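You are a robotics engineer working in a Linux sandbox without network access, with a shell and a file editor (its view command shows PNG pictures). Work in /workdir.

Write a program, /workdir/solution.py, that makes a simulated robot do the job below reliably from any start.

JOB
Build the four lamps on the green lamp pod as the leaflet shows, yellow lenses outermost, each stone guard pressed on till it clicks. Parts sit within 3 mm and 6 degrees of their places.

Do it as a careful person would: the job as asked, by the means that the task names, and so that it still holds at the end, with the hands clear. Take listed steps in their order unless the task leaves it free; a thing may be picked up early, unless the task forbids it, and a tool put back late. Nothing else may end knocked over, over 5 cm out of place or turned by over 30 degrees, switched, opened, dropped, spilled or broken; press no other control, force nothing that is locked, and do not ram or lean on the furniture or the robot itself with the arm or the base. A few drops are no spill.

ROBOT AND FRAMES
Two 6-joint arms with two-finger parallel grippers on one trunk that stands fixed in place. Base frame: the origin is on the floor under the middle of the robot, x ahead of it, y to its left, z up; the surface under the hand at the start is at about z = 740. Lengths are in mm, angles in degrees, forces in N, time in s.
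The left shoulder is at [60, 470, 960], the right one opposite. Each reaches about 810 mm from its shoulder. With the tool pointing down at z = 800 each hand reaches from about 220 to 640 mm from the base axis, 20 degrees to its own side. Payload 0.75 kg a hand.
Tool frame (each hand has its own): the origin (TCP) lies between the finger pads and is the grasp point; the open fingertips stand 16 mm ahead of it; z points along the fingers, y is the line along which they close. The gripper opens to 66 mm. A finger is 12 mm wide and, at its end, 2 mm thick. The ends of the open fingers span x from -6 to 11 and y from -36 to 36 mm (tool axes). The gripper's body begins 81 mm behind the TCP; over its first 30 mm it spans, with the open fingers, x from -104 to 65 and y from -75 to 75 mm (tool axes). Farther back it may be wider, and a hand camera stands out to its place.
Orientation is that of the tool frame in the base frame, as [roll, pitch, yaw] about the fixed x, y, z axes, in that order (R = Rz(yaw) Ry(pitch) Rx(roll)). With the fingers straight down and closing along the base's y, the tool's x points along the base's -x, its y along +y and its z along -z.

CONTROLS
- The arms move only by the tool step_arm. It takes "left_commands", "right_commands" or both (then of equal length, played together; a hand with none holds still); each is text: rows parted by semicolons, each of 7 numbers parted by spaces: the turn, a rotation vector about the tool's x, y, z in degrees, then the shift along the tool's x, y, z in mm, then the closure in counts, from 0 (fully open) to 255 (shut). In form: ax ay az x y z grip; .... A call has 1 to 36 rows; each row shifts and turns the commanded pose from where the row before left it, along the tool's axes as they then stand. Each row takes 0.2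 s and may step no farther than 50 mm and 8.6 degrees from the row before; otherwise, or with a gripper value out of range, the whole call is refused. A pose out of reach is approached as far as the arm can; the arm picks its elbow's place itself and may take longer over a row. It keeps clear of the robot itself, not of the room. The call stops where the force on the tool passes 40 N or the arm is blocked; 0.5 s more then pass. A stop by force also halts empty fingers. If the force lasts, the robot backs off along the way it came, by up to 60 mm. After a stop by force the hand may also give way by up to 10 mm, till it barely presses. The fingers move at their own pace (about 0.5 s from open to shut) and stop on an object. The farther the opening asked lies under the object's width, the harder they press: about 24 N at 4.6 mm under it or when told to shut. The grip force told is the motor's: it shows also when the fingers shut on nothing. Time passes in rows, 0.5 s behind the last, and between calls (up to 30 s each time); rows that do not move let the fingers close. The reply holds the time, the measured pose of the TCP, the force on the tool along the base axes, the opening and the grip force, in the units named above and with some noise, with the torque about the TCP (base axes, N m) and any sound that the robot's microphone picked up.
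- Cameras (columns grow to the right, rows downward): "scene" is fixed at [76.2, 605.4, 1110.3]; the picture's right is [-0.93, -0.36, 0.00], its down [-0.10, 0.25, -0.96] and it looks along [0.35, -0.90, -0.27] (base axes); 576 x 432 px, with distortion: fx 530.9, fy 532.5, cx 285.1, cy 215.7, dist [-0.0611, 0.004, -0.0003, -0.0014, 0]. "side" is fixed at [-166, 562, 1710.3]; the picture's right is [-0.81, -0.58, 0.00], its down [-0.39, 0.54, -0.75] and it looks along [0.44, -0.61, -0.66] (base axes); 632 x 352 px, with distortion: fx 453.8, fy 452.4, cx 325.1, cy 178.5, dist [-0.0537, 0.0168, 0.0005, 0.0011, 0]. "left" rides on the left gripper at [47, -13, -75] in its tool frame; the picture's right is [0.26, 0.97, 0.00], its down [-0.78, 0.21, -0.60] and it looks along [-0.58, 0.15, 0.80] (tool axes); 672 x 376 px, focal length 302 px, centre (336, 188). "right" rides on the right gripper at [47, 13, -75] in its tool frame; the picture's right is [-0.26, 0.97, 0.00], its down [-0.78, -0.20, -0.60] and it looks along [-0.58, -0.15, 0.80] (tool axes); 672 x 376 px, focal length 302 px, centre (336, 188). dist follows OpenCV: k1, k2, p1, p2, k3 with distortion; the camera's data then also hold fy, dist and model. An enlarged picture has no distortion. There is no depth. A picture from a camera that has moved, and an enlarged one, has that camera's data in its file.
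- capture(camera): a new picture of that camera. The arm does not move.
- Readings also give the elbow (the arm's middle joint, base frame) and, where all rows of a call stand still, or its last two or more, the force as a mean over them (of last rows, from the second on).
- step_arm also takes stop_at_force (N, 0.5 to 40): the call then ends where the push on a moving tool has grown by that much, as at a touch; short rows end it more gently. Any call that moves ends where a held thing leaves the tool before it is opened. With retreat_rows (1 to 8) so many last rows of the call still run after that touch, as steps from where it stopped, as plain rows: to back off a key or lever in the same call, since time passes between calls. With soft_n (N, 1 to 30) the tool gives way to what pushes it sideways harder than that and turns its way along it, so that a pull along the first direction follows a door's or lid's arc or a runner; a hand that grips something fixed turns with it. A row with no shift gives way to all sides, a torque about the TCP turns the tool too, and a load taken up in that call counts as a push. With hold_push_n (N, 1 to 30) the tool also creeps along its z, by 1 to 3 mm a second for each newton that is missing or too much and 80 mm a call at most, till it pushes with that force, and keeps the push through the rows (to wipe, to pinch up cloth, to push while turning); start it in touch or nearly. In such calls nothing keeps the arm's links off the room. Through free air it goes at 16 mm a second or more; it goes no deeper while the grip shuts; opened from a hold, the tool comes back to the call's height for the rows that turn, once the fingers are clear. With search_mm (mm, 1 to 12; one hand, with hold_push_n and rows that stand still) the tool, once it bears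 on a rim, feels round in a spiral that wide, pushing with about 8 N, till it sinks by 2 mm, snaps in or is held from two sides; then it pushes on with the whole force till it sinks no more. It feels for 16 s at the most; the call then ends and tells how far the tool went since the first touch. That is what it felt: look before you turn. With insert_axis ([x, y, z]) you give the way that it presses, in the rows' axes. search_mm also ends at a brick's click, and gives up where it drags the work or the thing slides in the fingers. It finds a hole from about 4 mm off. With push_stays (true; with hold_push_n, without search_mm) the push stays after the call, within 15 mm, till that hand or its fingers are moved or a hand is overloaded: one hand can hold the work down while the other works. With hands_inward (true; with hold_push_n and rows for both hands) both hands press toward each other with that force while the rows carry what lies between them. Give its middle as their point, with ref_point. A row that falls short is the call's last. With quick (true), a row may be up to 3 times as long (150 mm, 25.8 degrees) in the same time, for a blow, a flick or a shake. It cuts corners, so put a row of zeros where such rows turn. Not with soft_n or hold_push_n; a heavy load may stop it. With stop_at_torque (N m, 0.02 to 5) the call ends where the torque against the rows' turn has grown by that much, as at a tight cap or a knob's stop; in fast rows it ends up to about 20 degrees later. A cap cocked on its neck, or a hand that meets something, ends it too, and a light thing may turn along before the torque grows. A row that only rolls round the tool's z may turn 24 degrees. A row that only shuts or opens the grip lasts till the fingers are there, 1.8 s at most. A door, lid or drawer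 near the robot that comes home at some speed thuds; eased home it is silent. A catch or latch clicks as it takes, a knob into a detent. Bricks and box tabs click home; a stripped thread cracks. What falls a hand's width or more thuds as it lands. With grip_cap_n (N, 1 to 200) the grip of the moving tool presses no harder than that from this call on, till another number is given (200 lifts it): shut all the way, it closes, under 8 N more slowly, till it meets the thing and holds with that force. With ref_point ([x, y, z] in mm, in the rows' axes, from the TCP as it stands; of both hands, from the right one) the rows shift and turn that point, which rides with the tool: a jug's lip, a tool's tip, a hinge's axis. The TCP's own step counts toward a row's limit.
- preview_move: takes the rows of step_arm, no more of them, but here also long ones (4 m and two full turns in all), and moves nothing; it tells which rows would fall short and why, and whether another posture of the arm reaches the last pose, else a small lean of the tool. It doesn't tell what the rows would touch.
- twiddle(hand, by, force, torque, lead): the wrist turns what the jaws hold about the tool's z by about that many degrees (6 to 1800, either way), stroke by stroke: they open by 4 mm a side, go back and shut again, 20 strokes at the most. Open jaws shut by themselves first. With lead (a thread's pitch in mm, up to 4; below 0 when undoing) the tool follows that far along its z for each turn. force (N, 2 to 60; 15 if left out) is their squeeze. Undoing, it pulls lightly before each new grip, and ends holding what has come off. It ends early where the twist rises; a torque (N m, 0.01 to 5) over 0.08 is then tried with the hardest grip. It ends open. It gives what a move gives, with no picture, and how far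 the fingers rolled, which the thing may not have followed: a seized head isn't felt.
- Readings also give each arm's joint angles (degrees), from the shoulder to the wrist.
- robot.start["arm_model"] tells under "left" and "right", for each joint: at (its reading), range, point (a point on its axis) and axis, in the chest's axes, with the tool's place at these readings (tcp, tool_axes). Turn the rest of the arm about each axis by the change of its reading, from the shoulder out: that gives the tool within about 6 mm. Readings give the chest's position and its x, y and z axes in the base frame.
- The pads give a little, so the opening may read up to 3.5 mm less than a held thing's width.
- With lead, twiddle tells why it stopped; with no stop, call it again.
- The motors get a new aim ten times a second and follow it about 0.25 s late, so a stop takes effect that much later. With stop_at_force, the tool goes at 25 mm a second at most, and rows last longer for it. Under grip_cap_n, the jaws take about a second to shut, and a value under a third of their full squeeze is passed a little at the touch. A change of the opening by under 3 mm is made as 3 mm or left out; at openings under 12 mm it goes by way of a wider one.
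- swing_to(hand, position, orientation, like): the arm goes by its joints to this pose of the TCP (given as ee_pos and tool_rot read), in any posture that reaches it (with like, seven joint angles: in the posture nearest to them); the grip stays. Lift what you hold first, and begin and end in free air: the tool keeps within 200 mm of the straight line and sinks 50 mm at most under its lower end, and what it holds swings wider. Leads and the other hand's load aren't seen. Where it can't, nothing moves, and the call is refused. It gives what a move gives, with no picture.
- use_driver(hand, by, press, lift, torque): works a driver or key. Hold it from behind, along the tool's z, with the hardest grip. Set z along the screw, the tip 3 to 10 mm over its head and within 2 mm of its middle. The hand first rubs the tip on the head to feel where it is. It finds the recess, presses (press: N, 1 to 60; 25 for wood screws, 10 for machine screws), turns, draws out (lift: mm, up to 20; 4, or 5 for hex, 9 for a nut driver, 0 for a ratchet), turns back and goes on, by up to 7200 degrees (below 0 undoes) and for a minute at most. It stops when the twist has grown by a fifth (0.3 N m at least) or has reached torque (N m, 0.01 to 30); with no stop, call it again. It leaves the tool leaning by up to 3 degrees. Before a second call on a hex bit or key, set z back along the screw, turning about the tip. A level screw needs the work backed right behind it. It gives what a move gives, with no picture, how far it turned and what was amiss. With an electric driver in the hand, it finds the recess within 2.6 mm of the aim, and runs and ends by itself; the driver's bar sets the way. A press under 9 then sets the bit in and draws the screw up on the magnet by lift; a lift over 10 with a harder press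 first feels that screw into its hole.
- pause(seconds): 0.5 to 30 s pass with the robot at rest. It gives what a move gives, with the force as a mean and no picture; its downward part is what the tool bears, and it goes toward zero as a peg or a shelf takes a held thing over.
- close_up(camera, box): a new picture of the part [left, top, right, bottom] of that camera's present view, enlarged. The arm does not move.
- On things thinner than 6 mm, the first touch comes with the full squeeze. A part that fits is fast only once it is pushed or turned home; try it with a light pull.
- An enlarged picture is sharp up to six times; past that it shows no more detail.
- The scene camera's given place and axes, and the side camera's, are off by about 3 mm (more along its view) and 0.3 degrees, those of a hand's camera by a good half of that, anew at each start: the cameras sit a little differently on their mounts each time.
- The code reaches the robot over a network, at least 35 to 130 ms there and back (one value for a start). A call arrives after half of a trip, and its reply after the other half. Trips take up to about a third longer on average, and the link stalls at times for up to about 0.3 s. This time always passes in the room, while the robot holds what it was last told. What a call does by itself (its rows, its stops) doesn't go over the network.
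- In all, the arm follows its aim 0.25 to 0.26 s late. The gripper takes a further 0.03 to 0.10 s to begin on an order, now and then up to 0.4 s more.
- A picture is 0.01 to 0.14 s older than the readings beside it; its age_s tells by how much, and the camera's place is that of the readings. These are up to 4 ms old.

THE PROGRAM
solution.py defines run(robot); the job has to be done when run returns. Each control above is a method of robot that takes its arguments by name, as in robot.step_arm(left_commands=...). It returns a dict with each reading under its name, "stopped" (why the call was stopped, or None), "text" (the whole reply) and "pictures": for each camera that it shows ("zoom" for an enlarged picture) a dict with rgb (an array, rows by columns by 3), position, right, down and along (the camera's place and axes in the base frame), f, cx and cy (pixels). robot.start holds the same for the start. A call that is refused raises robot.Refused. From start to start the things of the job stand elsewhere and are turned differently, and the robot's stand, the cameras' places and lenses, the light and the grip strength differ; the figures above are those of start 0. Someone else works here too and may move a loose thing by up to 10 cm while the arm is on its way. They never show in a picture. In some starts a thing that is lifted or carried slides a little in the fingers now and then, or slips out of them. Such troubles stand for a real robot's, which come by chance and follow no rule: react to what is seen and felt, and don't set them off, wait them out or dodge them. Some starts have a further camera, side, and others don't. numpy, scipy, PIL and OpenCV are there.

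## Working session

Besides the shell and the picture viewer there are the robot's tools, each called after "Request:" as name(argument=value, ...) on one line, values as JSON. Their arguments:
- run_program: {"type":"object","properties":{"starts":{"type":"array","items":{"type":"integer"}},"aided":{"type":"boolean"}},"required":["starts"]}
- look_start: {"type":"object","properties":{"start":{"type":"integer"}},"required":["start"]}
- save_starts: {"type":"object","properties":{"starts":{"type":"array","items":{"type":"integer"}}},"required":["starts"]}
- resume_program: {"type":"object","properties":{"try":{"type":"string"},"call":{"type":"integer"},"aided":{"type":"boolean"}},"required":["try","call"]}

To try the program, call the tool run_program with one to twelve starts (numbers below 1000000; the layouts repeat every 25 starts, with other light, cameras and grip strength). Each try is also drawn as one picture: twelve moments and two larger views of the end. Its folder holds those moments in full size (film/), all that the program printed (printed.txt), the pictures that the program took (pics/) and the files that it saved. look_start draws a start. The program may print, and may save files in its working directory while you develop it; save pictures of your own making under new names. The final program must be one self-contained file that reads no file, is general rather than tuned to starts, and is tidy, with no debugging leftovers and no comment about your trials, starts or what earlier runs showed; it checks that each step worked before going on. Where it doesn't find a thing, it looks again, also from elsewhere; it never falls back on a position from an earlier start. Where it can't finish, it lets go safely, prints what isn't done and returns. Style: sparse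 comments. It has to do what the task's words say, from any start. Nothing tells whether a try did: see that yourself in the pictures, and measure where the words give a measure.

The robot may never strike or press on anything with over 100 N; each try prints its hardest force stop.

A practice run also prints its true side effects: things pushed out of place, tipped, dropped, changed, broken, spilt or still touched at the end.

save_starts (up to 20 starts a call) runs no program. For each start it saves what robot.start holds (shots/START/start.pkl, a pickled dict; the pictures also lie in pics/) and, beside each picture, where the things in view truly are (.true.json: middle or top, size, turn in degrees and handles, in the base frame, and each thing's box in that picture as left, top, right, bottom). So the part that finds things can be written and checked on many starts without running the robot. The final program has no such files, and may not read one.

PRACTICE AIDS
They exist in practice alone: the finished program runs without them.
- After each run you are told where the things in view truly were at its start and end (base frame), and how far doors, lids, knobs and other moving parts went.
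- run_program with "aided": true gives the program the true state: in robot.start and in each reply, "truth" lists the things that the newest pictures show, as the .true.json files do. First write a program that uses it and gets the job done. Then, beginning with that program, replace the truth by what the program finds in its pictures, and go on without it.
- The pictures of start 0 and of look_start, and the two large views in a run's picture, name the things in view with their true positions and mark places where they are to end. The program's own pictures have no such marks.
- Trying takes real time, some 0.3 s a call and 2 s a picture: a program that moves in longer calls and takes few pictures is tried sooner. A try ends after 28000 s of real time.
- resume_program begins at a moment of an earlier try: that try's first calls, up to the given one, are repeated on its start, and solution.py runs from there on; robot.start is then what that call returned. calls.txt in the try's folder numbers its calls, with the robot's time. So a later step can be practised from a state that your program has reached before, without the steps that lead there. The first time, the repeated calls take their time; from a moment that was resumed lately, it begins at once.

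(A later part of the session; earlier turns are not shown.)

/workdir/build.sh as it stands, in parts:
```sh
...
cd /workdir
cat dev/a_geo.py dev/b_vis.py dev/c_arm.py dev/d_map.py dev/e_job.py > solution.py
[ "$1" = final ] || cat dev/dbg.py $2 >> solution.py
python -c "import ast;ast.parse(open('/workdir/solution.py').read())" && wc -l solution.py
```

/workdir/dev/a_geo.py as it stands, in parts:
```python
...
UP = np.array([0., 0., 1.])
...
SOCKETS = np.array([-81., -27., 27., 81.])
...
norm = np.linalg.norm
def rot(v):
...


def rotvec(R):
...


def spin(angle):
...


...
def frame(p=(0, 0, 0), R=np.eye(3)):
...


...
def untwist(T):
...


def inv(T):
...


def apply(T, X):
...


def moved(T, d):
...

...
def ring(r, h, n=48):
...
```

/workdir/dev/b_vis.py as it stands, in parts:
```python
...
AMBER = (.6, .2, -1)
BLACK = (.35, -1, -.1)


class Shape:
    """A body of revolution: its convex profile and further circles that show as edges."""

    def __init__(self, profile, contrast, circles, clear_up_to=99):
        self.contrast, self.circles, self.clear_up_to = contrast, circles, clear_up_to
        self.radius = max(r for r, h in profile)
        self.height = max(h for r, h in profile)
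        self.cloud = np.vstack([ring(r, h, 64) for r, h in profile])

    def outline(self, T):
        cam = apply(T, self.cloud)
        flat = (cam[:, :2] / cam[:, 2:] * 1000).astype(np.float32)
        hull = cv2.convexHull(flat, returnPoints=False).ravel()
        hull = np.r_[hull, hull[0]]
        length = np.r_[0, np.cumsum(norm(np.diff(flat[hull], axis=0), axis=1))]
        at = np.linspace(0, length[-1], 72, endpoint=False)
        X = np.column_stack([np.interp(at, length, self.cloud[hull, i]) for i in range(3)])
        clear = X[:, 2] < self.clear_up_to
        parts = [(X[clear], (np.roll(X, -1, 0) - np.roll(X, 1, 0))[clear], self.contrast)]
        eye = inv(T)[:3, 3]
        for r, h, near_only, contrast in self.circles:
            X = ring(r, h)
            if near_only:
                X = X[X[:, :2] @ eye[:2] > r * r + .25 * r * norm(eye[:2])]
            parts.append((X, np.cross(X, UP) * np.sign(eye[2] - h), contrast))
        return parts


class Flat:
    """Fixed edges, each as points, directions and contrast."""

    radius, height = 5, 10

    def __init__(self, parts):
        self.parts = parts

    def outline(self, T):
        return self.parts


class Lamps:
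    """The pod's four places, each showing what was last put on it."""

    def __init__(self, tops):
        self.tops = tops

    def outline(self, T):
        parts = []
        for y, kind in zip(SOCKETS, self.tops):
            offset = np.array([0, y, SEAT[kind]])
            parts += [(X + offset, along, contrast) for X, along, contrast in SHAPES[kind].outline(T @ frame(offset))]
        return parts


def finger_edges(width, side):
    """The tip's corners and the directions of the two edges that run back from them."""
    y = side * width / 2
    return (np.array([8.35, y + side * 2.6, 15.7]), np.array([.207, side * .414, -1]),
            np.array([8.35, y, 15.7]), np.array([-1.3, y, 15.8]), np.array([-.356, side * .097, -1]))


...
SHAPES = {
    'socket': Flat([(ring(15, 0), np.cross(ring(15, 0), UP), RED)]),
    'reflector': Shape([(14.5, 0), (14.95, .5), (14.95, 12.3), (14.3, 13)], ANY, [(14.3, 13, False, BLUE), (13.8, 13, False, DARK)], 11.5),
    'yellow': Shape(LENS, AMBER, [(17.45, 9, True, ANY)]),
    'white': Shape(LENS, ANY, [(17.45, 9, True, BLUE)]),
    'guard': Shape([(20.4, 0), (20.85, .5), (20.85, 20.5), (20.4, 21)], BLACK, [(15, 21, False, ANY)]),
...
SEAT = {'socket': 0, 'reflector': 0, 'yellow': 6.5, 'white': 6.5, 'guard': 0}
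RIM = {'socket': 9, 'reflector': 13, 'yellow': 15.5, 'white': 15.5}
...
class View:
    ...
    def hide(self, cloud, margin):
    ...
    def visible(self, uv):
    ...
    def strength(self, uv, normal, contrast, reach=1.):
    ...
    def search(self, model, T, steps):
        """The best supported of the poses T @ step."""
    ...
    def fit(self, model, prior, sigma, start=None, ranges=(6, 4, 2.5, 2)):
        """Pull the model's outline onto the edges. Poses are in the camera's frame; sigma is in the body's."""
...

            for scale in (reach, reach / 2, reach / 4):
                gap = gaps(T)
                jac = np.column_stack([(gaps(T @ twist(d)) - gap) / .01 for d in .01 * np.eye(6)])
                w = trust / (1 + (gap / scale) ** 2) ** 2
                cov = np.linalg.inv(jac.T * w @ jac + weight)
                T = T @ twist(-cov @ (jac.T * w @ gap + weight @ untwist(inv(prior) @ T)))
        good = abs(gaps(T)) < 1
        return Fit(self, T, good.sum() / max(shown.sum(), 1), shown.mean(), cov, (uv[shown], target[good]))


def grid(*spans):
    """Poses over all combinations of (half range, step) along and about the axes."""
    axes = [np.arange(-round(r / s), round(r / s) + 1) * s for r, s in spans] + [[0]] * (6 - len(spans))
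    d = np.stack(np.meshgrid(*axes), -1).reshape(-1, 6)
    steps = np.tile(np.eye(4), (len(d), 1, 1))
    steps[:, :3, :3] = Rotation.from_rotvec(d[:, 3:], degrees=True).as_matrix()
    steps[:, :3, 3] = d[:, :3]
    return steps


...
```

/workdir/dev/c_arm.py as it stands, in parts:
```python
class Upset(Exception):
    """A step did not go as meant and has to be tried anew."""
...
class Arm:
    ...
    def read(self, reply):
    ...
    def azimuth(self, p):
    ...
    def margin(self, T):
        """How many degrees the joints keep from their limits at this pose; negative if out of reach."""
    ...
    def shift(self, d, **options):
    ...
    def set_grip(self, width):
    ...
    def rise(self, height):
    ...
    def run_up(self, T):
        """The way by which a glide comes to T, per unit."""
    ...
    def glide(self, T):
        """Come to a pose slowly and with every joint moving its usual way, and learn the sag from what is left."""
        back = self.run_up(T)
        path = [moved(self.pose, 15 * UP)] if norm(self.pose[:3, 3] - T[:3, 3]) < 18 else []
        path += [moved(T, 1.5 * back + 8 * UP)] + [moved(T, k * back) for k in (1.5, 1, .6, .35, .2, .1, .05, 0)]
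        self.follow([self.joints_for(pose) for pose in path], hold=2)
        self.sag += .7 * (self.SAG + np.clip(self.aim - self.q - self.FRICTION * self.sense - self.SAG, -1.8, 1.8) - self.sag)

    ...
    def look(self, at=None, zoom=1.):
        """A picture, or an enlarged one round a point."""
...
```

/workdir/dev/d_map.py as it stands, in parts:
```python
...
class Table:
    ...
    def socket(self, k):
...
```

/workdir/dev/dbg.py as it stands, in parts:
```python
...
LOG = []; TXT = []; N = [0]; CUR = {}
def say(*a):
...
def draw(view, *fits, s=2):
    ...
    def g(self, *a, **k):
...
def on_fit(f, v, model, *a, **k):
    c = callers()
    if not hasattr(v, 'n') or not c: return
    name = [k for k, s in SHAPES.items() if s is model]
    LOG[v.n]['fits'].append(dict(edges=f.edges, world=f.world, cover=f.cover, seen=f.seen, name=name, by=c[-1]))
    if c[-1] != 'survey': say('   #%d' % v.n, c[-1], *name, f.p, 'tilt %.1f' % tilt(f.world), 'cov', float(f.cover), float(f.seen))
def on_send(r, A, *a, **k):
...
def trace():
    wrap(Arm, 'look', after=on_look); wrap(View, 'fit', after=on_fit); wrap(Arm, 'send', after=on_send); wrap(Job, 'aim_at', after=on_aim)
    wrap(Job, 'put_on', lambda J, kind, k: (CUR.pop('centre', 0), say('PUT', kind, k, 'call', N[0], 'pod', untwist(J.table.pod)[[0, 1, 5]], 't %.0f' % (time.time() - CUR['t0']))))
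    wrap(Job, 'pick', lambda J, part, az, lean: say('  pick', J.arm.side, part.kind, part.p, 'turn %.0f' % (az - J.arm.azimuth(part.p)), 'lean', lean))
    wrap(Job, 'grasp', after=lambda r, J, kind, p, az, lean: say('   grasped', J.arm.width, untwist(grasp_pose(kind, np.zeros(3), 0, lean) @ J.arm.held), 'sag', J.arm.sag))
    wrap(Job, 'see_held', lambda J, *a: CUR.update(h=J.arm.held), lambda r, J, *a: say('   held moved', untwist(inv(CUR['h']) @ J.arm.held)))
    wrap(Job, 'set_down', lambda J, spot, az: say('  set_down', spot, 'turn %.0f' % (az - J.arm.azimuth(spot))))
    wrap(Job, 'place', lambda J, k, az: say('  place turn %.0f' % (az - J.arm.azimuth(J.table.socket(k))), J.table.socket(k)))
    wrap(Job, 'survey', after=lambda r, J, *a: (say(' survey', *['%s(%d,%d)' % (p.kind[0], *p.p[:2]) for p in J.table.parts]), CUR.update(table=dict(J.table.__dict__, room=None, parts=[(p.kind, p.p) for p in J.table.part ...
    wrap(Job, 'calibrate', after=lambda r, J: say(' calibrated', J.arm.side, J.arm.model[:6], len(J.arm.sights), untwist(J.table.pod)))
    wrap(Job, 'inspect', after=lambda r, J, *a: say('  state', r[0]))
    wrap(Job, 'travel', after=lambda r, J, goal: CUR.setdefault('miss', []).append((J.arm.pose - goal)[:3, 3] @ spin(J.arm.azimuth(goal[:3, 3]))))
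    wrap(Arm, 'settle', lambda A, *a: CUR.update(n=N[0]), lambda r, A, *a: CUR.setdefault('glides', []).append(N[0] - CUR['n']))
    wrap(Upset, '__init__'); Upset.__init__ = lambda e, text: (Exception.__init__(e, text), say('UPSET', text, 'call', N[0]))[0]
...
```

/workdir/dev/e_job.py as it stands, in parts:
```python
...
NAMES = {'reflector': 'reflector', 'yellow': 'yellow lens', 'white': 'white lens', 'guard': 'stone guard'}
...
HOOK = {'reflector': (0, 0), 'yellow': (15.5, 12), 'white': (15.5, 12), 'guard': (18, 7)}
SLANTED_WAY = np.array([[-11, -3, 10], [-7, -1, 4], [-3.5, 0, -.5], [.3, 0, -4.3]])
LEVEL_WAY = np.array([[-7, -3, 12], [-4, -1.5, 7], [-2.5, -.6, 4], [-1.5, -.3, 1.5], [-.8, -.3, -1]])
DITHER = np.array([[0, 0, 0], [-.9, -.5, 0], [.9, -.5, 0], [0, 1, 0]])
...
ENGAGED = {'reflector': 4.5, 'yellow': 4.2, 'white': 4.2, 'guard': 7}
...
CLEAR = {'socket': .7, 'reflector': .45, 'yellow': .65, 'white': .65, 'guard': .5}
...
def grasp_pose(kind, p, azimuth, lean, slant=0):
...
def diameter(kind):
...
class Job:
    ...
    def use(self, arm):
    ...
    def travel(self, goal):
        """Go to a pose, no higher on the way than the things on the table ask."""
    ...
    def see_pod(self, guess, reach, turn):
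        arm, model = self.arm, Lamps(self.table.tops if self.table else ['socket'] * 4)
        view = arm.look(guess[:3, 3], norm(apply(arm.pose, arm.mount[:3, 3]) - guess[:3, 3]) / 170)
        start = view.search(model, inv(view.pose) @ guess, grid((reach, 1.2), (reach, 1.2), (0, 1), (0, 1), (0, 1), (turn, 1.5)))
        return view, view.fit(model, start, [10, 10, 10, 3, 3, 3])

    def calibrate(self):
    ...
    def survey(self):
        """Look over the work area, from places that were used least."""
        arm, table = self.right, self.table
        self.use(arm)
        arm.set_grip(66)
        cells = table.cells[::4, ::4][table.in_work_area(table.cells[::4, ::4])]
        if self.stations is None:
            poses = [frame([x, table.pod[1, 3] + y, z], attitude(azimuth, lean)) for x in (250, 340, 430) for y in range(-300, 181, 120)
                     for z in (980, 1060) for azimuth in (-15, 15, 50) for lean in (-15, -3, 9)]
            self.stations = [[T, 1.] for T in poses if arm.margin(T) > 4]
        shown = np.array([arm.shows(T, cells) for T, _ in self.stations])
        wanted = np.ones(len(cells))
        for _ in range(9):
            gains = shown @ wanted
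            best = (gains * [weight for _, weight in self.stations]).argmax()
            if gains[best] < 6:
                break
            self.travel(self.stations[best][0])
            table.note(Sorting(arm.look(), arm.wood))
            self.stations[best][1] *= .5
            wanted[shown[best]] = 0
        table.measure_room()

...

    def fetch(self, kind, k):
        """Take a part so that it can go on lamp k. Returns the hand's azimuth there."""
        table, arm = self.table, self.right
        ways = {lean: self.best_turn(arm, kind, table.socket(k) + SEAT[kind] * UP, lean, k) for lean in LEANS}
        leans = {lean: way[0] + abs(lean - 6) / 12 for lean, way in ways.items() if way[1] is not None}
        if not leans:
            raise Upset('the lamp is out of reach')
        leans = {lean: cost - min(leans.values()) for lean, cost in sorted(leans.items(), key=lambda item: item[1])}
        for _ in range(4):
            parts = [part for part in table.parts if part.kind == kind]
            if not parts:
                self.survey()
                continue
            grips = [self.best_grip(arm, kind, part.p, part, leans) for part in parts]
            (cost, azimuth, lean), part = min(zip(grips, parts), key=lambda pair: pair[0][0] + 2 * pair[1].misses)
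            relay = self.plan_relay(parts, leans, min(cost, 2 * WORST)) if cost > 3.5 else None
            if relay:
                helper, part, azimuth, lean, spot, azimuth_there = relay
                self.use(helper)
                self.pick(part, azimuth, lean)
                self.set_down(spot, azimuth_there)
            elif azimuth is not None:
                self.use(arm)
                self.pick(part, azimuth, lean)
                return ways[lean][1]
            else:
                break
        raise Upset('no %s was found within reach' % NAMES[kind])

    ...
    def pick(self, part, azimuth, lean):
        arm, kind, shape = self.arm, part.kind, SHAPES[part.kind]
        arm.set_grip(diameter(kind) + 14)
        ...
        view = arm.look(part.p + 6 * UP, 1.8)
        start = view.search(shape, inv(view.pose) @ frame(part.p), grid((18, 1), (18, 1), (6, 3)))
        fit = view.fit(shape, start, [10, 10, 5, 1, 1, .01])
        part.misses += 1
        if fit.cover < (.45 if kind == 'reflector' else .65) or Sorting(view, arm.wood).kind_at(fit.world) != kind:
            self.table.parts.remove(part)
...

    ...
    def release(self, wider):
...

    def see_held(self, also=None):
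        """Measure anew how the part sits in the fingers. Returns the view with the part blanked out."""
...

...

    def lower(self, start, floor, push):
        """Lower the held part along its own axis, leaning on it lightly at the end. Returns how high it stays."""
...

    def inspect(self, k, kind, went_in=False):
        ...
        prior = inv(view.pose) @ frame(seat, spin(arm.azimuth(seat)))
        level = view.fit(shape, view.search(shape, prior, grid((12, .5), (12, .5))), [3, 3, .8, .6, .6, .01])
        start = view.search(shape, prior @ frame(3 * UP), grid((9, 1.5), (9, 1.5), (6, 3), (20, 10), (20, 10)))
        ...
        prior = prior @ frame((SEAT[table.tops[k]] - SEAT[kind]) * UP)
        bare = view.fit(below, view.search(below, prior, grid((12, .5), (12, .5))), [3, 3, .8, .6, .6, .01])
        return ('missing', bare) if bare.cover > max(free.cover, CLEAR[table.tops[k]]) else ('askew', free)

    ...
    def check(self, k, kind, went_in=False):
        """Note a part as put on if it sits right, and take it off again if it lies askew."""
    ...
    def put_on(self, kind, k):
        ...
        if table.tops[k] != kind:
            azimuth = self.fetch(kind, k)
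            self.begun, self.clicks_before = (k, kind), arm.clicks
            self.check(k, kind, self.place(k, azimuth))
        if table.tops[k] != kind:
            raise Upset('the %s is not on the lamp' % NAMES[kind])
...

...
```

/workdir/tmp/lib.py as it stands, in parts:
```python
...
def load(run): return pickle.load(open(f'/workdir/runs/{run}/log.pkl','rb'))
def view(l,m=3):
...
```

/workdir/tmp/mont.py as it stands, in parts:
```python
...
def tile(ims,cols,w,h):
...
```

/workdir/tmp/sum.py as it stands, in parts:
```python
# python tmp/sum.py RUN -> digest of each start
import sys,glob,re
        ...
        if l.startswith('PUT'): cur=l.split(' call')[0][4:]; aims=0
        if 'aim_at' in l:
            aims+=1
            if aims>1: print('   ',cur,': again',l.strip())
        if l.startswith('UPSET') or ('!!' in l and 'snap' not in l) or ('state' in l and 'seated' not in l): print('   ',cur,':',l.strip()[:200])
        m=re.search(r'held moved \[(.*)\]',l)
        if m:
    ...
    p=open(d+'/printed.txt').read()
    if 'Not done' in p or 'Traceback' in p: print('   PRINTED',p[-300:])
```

```bash
cd /workdir && cat > tmp/p1.py <<'EOF'
exec(open('/workdir/tmp/lib.py').read())
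import types
GREEN=(-1,.9,0)
def body(a,b,rc,f,f2):
    S=Shape([(1,0)],GREEN,[])
    cl=[]
    for inset,z in [(f2,-20),(f2*.3,-20+f2*.3),(0,-20+f2),(0,-f),(f*.3,-f*.3),(f,0)]:
        r=ring(rc-inset,z,64)@spin(360/128); cl.append(r+np.sign(r)*[b-rc,a-rc,0])
    S.cloud=np.vstack(cl); return S
V=[]
for r in ('024_start0','024_start12','024_start18','024_start3'):
    for l in load(r)[:9]:
        if l['tag']=='see_pod' and l['fits'][0]['cover']>.95:
            v=view(l); V.append((v,inv(v.pose)@l['fits'][0]['world']))
def score(x):
    S=body(*x); t=0
    for v,T in V:
        X,uv,n,c=v.outline(S,T); ok=v.visible(uv); t+=np.sqrt(np.maximum(v.strength(uv,n,c,.8),0))[ok].mean()
    return -t/len(V)
from scipy.optimize import minimize
best=min(([a,b,rc,2,1] for a in (107,108,109) for b in (22,23,24,25) for rc in (10,13,16)),key=score); print(best,score(best))
r=minimize(score,best,method='Nelder-Mead',options=dict(maxfev=300,initial_simplex=np.vstack([best,best+np.diag([.7,.7,2,1,1])]))); print(r.x.round(2),r.fun)
S=body(*r.x); ims=[]
for v,T in V:
    f=v.fit(S,T,[.01]*6); g=v.fit(S,T,[5,5,5,1,1,2]); print('%.2f %.2f'%(f.cover,g.cover),untwist(inv(T)@g.local)); ims.append(draw(v,f))
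cv2.imwrite('/workdir/tmp/a.png',tile(ims[2:12:3],2,700,392))
EOF
python tmp/p1.py
```

```text
[107, 24, 13, 2, 1] -3.419121
[107.1  23.9  13.    2.8   1. ] -3.5083744525909424
0.61 0.75 [-1.1  0.1  2.2 -0.  -0.3 -0. ]
0.40 0.62 [-0.2  0.2  1.3  0.1 -0.1  0.1]
0.12 0.45 [-1.   0.7  3.   0.1  0.   0.1]
0.23 0.68 [-1.8 -3.7  4.3 -0.2 -0.  -0.1]
0.72 0.70 [-0.3  0.2  0.7 -0.1 -0.2 -0.1]
0.50 0.89 [ 0.5 -0.4  0.2  0.3 -0.1  0.1]
0.71 0.82 [-1.   0.2  1.3  0.  -0.   0.1]
0.64 0.84 [-0.9  0.1  1.8  0.2 -0.4  0.1]
0.33 0.56 [-0.8  0.2  2.2 -0.1 -0.1 -0.1]
0.44 0.63 [-0.3 -0.2  1.3 -0.2 -0.1 -0.1]
0.72 0.74 [ 0.3 -0.7  0.2  0.1  0.2  0.1]
0.79 0.82 [-0.2  0.4  0.7 -0.1 -0.2 -0.2]
0.17 0.51 [-0.8  0.   2.5 -0.1 -0.1 -0.1]
0.31 0.46 [-0.5  0.2  1.9  0.  -0.  -0. ]
0.46 0.61 [-0.2  0.2  1.2  0.1 -0.1  0.1]
0.17 0.45 [-1.1  0.6  3.1  0.1  0.   0. ]
0.24 0.70 [-2.1 -4.1  4.7 -0.1 -0.1 -0. ]
0.60 0.60 [ 0.   0.2  0.6 -0.   0.  -0. ]
0.41 0.89 [ 0.5 -0.5  0.1  0.4 -0.1  0.1]
0.71 0.82 [-1.4 -0.1  2.1  0.  -0.4 -0. ]
0.45 0.64 [-0.2  0.4  1.3 -0.  -0.  -0. ]
0.26 0.58 [-1.7  1.1  3.9 -0.3 -0.  -0.2]
0.35 0.60 [ 0.7  0.6 -0.1 -0.1 -0.  -0.1]
0.76 0.80 [-0.7 -0.4  1.1  0.3  0.3  0.3]
0.86 0.80 [-0.4  0.4  0.9 -0.2 -0.3 -0.2]
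0.18 0.50 [ 0.3  0.3  1.1  0.  -0.  -0. ]
```

View /workdir/tmp/a.png

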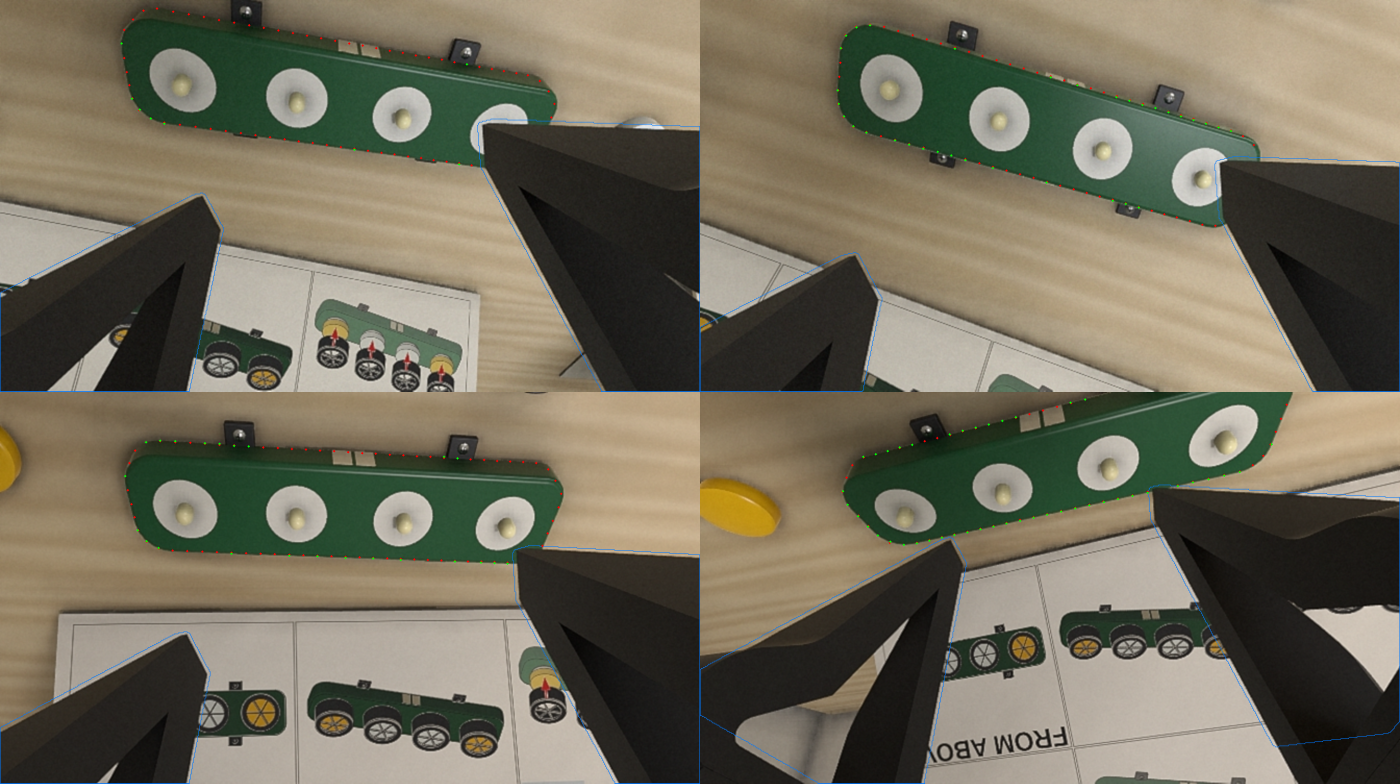

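```bash
cd /workdir && python - <<'EOF'
s=open('tmp/p1.py').read()
a=s.index('def score'); 
s=s[:a]+'''
class Top(Shape):
    def outline(self,T):
        (X,al,c),=Shape.outline(self,T); k=X[:,2]>-12
        return [(X[k],al[k],c)]
def mk(*x):
    S=body(*x,0.01); S.__class__=Top; return S
def score(x): return -np.mean([v.fit(mk(*x),T,[.001]*6,ranges=(3,)).cover for v,T in V])
res=sorted((score(x),x) for x in [(a,b,rc,f) for a in (107.5,108) for b in (24,24.5,25) for rc in (13,14,15) for f in (1.5,2.5,3.5)])
print(res[:6]); S=mk(*res[0][1])
for v,T in V[::2]:
    f=v.fit(S,T,[.001]*6); g=v.fit(S,T,[5,5,.7,.5,.5,2]); print('%.2f %.2f'%(f.cover,g.cover),untwist(inv(T)@g.local))
'''
open('tmp/p1.py','w').write(s)
EOF
python tmp/p1.py
```

```text
[(np.float64(-0.904292020898853), (107.5, 24.5, 15, 2.5)), (np.float64(-0.897303928028035), (107.5, 24, 15, 1.5)), (np.float64(-0.8620041695583283), (108, 25, 15, 3.5)), (np.float64(-0.8603823495634842), (107.5, 24, 14, 2.5)), (np.float64(-0.8589677001993834), (108, 25, 13, 3.5)), (np.float64(-0.8579575476457898), (107.5, 24, 15, 2.5))]
0.93 0.93 [-0.1  0.2  0.1  0.  -0.   0. ]
0.80 0.80 [-0.   0.1  0.1  0.   0.   0. ]
0.94 0.91 [-0.1  0.1 -0.1  0.   0.  -0. ]
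0.92 0.92 [-0.3  0.2  0.   0.  -0.   0. ]
0.92 0.92 [-0.   0.1  0.1  0.   0.   0. ]
0.94 0.94 [-0.7 -0.2  0.3  0.1 -0.   0.2]
0.80 0.82 [ 0.   0.3  0.   0.  -0.  -0. ]
0.95 0.95 [-0.   0.1 -0.   0.   0.   0. ]
0.90 0.90 [ 0.1  0.3 -0.1 -0.1 -0.  -0.1]
0.87 0.92 [-0.   0.2 -0.   0.   0.  -0.1]
0.92 0.92 [-0.1  0.1  0.1 -0.   0.   0. ]
0.97 1.00 [ 0.1  0.4 -0.1 -0.1 -0.  -0. ]
0.94 0.94 [-0.2  0.1 -0.1  0.   0.  -0. ]
```

```bash
cd /workdir && python - <<'EOF'
s=open('dev/b_vis.py').read()
s=s.replace("BLACK = (.35, -1, -.1)\n","BLACK = (.35, -1, -.1)\nGREEN = (-1, .9, 0)\n")
a=s.index("class Shape:"); b=s.index("class Flat:")
s=s[:a]+'''def silhouette(cloud, T, n):
    """Points and directions along the outline of a convex body at pose T."""
    cam = apply(T, cloud)
    flat = (cam[:, :2] / cam[:, 2:] * 1000).astype(np.float32)
    hull = cv2.convexHull(flat, returnPoints=False).ravel()
    hull = np.r_[hull, hull[0]]
    length = np.r_[0, np.cumsum(norm(np.diff(flat[hull], axis=0), axis=1))]
    at = np.linspace(0, length[-1], n, endpoint=False)
    X = np.column_stack([np.interp(at, length, cloud[hull, i]) for i in range(3)])
    return X, np.roll(X, -1, 0) - np.roll(X, 1, 0)


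class Shape:
    """A body of revolution: its convex profile and further circles that show as edges."""

    def __init__(self, profile, contrast, circles, clear_up_to=99):
        self.contrast, self.circles, self.clear_up_to = contrast, circles, clear_up_to
        self.radius = max(r for r, h in profile)
        self.height = max(h for r, h in profile)
        self.cloud = np.vstack([ring(r, h, 64) for r, h in profile])

    def outline(self, T):
        X, along = silhouette(self.cloud, T, 72)
        clear = X[:, 2] < self.clear_up_to
        parts = [(X[clear], along[clear], self.contrast)]
        eye = inv(T)[:3, 3]
        for r, h, near_only, contrast in self.circles:
            X = ring(r, h)
            if near_only:
                X = X[X[:, :2] @ eye[:2] > r * r + .25 * r * norm(eye[:2])]
            parts.append((X, np.cross(X, UP) * np.sign(eye[2] - h), contrast))
        return parts


'''+s[b:]
a=s.index("class Lamps:"); b=s.index("def finger_edges")
s=s[:a]+'''class Pod:
    """The pod's body and its four places, each showing what was last put on it. Reflectors show too faintly to help."""

    CLOUD = np.vstack([X + np.sign(X) * [9.5, 92.5, 0] for X in
                       (ring(r, h, 64) @ spin(2.8) for r, h in ((15, -20), (15, -2.5), (14.25, -.75), (12.5, 0)))])

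    def __init__(self, tops):
        self.tops = tops

    def outline(self, T):
        X, along = silhouette(self.CLOUD, T, 200)
        parts = [(X[X[:, 2] > -12], along[X[:, 2] > -12], GREEN)]
        for y, kind in zip(SOCKETS, self.tops):
            offset = np.array([0, y, SEAT[kind]])
            if kind != 'reflector':
                parts += [(X + offset, along, contrast) for X, along, contrast in SHAPES[kind].outline(T @ frame(offset))]
        return parts


'''+s[b:]
s=s.replace('''def grid(*spans):''','''    def match(self, model, T, steps, sigma):
        return self.fit(model, self.search(model, T, steps), sigma)


def grid(*spans):''').replace("(uv[shown], target[good]))\n\n\n    def match","(uv[shown], target[good]))\n\n    def match")
open('dev/b_vis.py','w').write(s)

s=open('dev/c_arm.py').read()
s=s.replace("""        path = [moved(self.pose, 15 * UP)] if norm(self.pose[:3, 3] - T[:3, 3]) < 18 else []
        path += [moved(T, 1.5 * back + 8 * UP)] + [moved(T, k * back) for k in (1.5, 1, .6, .35, .2, .1, .05, 0)]
""","""        path = [moved(self.pose, 10 * UP)] if norm(self.pose[:3, 3] - T[:3, 3]) < 10 else []
        path += [moved(T, k * back) for k in (1.5, 1, .6, .35, .2, .1, .05, 0)]
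""")
open('dev/c_arm.py','w').write(s)

s=open('dev/e_job.py').read()
s=s.replace("Lamps(","Pod(")
s=s.replace('''        start = view.search(model, inv(view.pose) @ guess, grid((reach, 1.2), (reach, 1.2), (0, 1), (0, 1), (0, 1), (turn, 1.5)))
        return view, view.fit(model, start, [10, 10, 10, 3, 3, 3])
''','''        steps = grid((reach, 1.2), (reach, 1.2), (0, 1), (0, 1), (0, 1), (turn, 1.5))
        return view, view.match(model, inv(view.pose) @ guess, steps, [10, 10, 10, 3, 3, 3])
''')
s=s.replace('''    def fetch(self, kind, k):
        """Take a part so that it can go on lamp k. Returns the hand's azimuth there."""''','''    def choose(self, kind, k):
        """A part for lamp k, moved first if need be, with the hand's lean and its azimuths at the part and the lamp."""''')
s=s.replace('''                self.use(arm)
                self.pick(part, azimuth, lean)
                return ways[lean][1]
''','''                return part, lean, azimuth, ways[lean][1]
''')
s=s.replace('''        start = view.search(shape, inv(view.pose) @ frame(part.p), grid((18, 1), (18, 1), (6, 3)))
        fit = view.fit(shape, start, [10, 10, 5, 1, 1, .01])
''','''        fit = view.match(shape, inv(view.pose) @ frame(part.p), grid((18, 1), (18, 1), (6, 3)), [10, 10, 5, 1, 1, .01])
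''')
a=s.index("    def see_held("); b=s.index("    def lower(")
s=s[:a]+'''    def see_held(self):
        """Measure anew how the part sits in the fingers. Returns the view with the part blanked out."""
        arm, shape = self.arm, SHAPES[self.arm.kind]
        if arm.width < diameter(arm.kind) - 5:
            raise Upset('the %s has slipped out' % NAMES[arm.kind])
        view, prior, middle = arm.look(apply(arm.pose @ arm.held, 6 * UP), 1.5), inv(arm.mount) @ arm.held, frame(6 * UP)
        fits = {turn: view.match(shape, prior @ middle @ frame(R=rot([0, turn, 0])) @ inv(middle), grid((6, .6), (0, 1), (6, .6)),
                                 [3, .7, 3, .7, 5, .01]) for turn in range(-32, 33, 8)}
        fit = fits[max(fits, key=lambda turn: fits[turn].cover - .1 * (turn != 0))]
        if fit.cover < .4:
            raise Upset('the %s does not sit right in the fingers' % NAMES[arm.kind])
        arm.held = arm.mount @ fit.local
        view.hide(apply(fit.local, shape.cloud), 3)
        return view

    def aim_at(self, k, T):
        """The middle of lamp k on the pod's top, seen from just over the pose T at which the hand will be there."""
        arm, table, below = self.right, self.table, self.table.tops[k]
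        self.use(arm)
        arm.set_grip(66)
        self.travel(moved(T, 32 * UP))
        seat = table.socket(k) + SEAT[below] * UP
        view = arm.look(seat + 6 * UP, 2)
        fit = view.match(SHAPES[below], inv(view.pose) @ frame(seat), grid((12, .5), (12, .5)), [3, 3, .7, .5, .5, .01])
        if fit.cover < CLEAR[below] or fit.seen < .5:
            raise Upset('lamp %d does not look as it should' % (k + 1))
        table.pod[:2, 3] += (fit.p - seat)[:2]
        return fit.p - SEAT[below] * UP

    def place(self, k, centre, azimuth):
        """Put the held part on lamp k, anew while it lands on top instead of going in. Returns whether it went in."""
        arm, table, kind = self.arm, self.table, self.arm.kind
        radius, slant = HOOK[kind]
        Z, edge, way = spin(azimuth), np.array([-radius, 0, 0]), SLANTED_WAY if slant else LEVEL_WAY
        R, rim = Z @ rot([0, -slant, 0]), Z @ [.5 - radius, 0, RIM[table.tops[k]]]

        def pose(step):
            return frame(centre + rim + Z @ step - R @ edge, R) @ inv(arm.held)

        def come_near():
            for _ in range(3):
                T = pose(way[0])
                if arm.margin(pose(way[-1])) < -2:
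                    break
                self.travel(moved(T, 1.5 * arm.run_up(T)))
                arm.glide(T)
                view = self.see_held()
                if norm(rotvec(T[:3, :3].T @ pose(way[0])[:3, :3])) < 4:
                    fit = view.match(Pod(table.tops), inv(view.pose) @ table.pod, grid((6, .7), (6, .7)), [3, 3, .7, .5, .5, 1])
                    return apply(fit.world, [0, SOCKETS[k], 0]), fit.cover
            raise Upset('the %s has turned in the fingers' % NAMES[kind])

        seen, cover = come_near()
        if cover < .3:
            raise Upset('the pod has been moved')
        offset, went_in = centre - seen, False
        for tries, dither in enumerate(DITHER):
            if tries:
                arm.rise(15)
                centre[:2] = (come_near()[0] + offset)[:2]
            for step in way[1:] + dither:
                arm.shift(np.clip(centre + rim + Z @ step - apply(arm.pose @ arm.held, edge), -6, 6), step=3, hold=1)
            went_in = self.lower(pose(way[-1] + dither)[:3, 3], centre[2] + SEAT[kind], 4 if slant else 1.5) < ENGAGED[kind]
            if went_in:
                break
        self.release(8)
        return went_in

'''+s[b:]
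s=s.replace('''            azimuth = self.fetch(kind, k)
            self.begun, self.clicks_before = (k, kind), arm.clicks
            self.check(k, kind, self.place(k, azimuth))
''','''            part, lean, azimuth, azimuth_there = self.choose(kind, k)
            centre = self.aim_at(k, grasp_pose(kind, table.socket(k) + SEAT[kind] * UP, azimuth_there, lean, HOOK[kind][1]))
            self.pick(part, azimuth, lean)
            self.begun, self.clicks_before = (k, kind), arm.clicks
            self.check(k, kind, self.place(k, centre, azimuth_there))
''')
s=s.replace("view.fit(shape, view.search(shape, prior, grid((12, .5), (12, .5))), [3, 3, .8, .6, .6, .01])","view.match(shape, prior, grid((12, .5), (12, .5)), [3, 3, .8, .6, .6, .01])")
s=s.replace("view.fit(below, view.search(below, prior, grid((12, .5), (12, .5))), [3, 3, .8, .6, .6, .01])","view.match(below, prior, grid((12, .5), (12, .5)), [3, 3, .8, .6, .6, .01])")
open('dev/e_job.py','w').write(s)

s=open('dev/dbg.py').read()
s=s.replace("lambda J, k, az: say('  place turn %.0f' % (az - J.arm.azimuth(J.table.socket(k))), J.table.socket(k))","lambda J, k, c, az: say('  place turn %.0f' % (az - J.arm.azimuth(J.table.socket(k))), c, 'pod', J.table.pod[:2, 3])")
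s=s.replace("    if c[-1] != 'survey': say(","    if c[-1] not in ('survey', 'see_held'): say(")
s=s.replace("lambda r, J, *a: say('   held moved', untwist(inv(CUR['h']) @ J.arm.held)))","lambda r, J, *a: (say('   held moved', untwist(inv(CUR['h']) @ J.arm.held), '#%d' % r.n, np.array([f['cover'] for f in LOG[r.n]['fits']]) * 100 // 1), LOG[r.n].update(fits=[f for f in LOG[r.n]['fits'] if np.allclose(f['world'], J.arm.pose @ J.arm.held)])))")
open('dev/dbg.py','w').write(s)
s=open('tmp/sum.py').read()
s=s.replace(r"held moved \[(.*)\]",r"held moved \[(.*?)\]")
s=s.replace("""        if 'aim_at' in l:
            aims+=1
            if aims>1: print('   ',cur,': again',l.strip())""","""        if re.search(r'#\\d+ place',l):
            aims+=1
            if aims>1: print('   ',cur,': again',l.strip())""")
s=s.replace("('!!' in l and 'snap' not in l)","('!!' in l and 'snap' not in l and 'stopped' not in l)").replace("print('   PRINTED',p[-300:])","print('   PRINTED',p[-120:].split('\\n')[-3:])")
open('tmp/sum.py','w').write(s)
EOF
./build.sh; cat > tmp/h1.py <<'EOF'
exec(open('/workdir/tmp/lib.py').read())
for r in sys.argv[1:]:
    for n,l in enumerate(load(r)):
        if l['tag']=='see_held':
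            v=view(l); shape=SHAPES[l['kind']]; prior=inv(l['mount'])@l['held']; middle=frame(6*UP)
            fits = {turn: v.match(shape, prior @ middle @ frame(R=rot([0, turn, 0])) @ inv(middle), grid((6, .6), (0, 1), (6, .6)),[3, .7, 3, .7, 5, .01]) for turn in range(-32, 33, 8)}
            t=max(fits, key=lambda turn: fits[turn].cover - .1 * (turn != 0)); d=untwist(inv(prior)@fits[t].local)
            if t or abs(d[4])>3 or fits[t].cover<.6: print(r,n,l['kind'],t,d,np.array([f.cover*100 for f in fits.values()])//1)
EOF
time python tmp/h1.py 024_start0 024_start3 024_start11 024_start12 024_start18 024_start16
```

```text
1310 solution.py
024_start0 46 reflector 0 [ 0.5  0.1  1.5 -0.2 -0.4  0. ] [21. 25. 25. 31. 48. 48. 29. 25. 32.]
024_start0 89 white 16 [-1.1 -0.2  2.9 -0.  21.1  0. ] [41. 47. 52. 64. 61. 61. 95. 92. 90.]
024_start0 103 white 16 [-1.1 -0.2  3.   0.1 20.6 -0. ] [43. 47. 47. 63. 61. 63. 92. 92. 91.]
024_start3 50 white 24 [-1.1 -0.2  2.1  0.  20.5  0. ] [42. 48. 48. 61. 62. 62. 93. 95. 94.]
024_start3 74 yellow 16 [-1.2 -0.2  2.8  0.2 21.4 -0. ] [36. 33. 32. 62. 60. 62. 84. 80. 77.]
024_start11 57 white 16 [-1.1 -0.   3.3  0.2 20.7 -0. ] [55. 47. 44. 71. 71. 69. 83. 83. 83.]
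024_start18 18 reflector 0 [-0.3  0.1  0.3  0.2 -1.1 -0. ] [21. 30. 43. 58. 59. 47. 25. 28. 15.]
024_start18 44 yellow 8 [-0.4 -0.1  0.7  0.1  7.6 -0. ] [64. 67. 62. 66. 69. 97. 97. 84. 24.]
024_start16 22 reflector 0 [ 1.9 -0.  -1.5  0.2  0.6  0. ] [22. 17. 30. 35. 58. 58. 25. 19. 24.]
real	0m16.059s
user	0m16.115s
sys	0m0.116s
```

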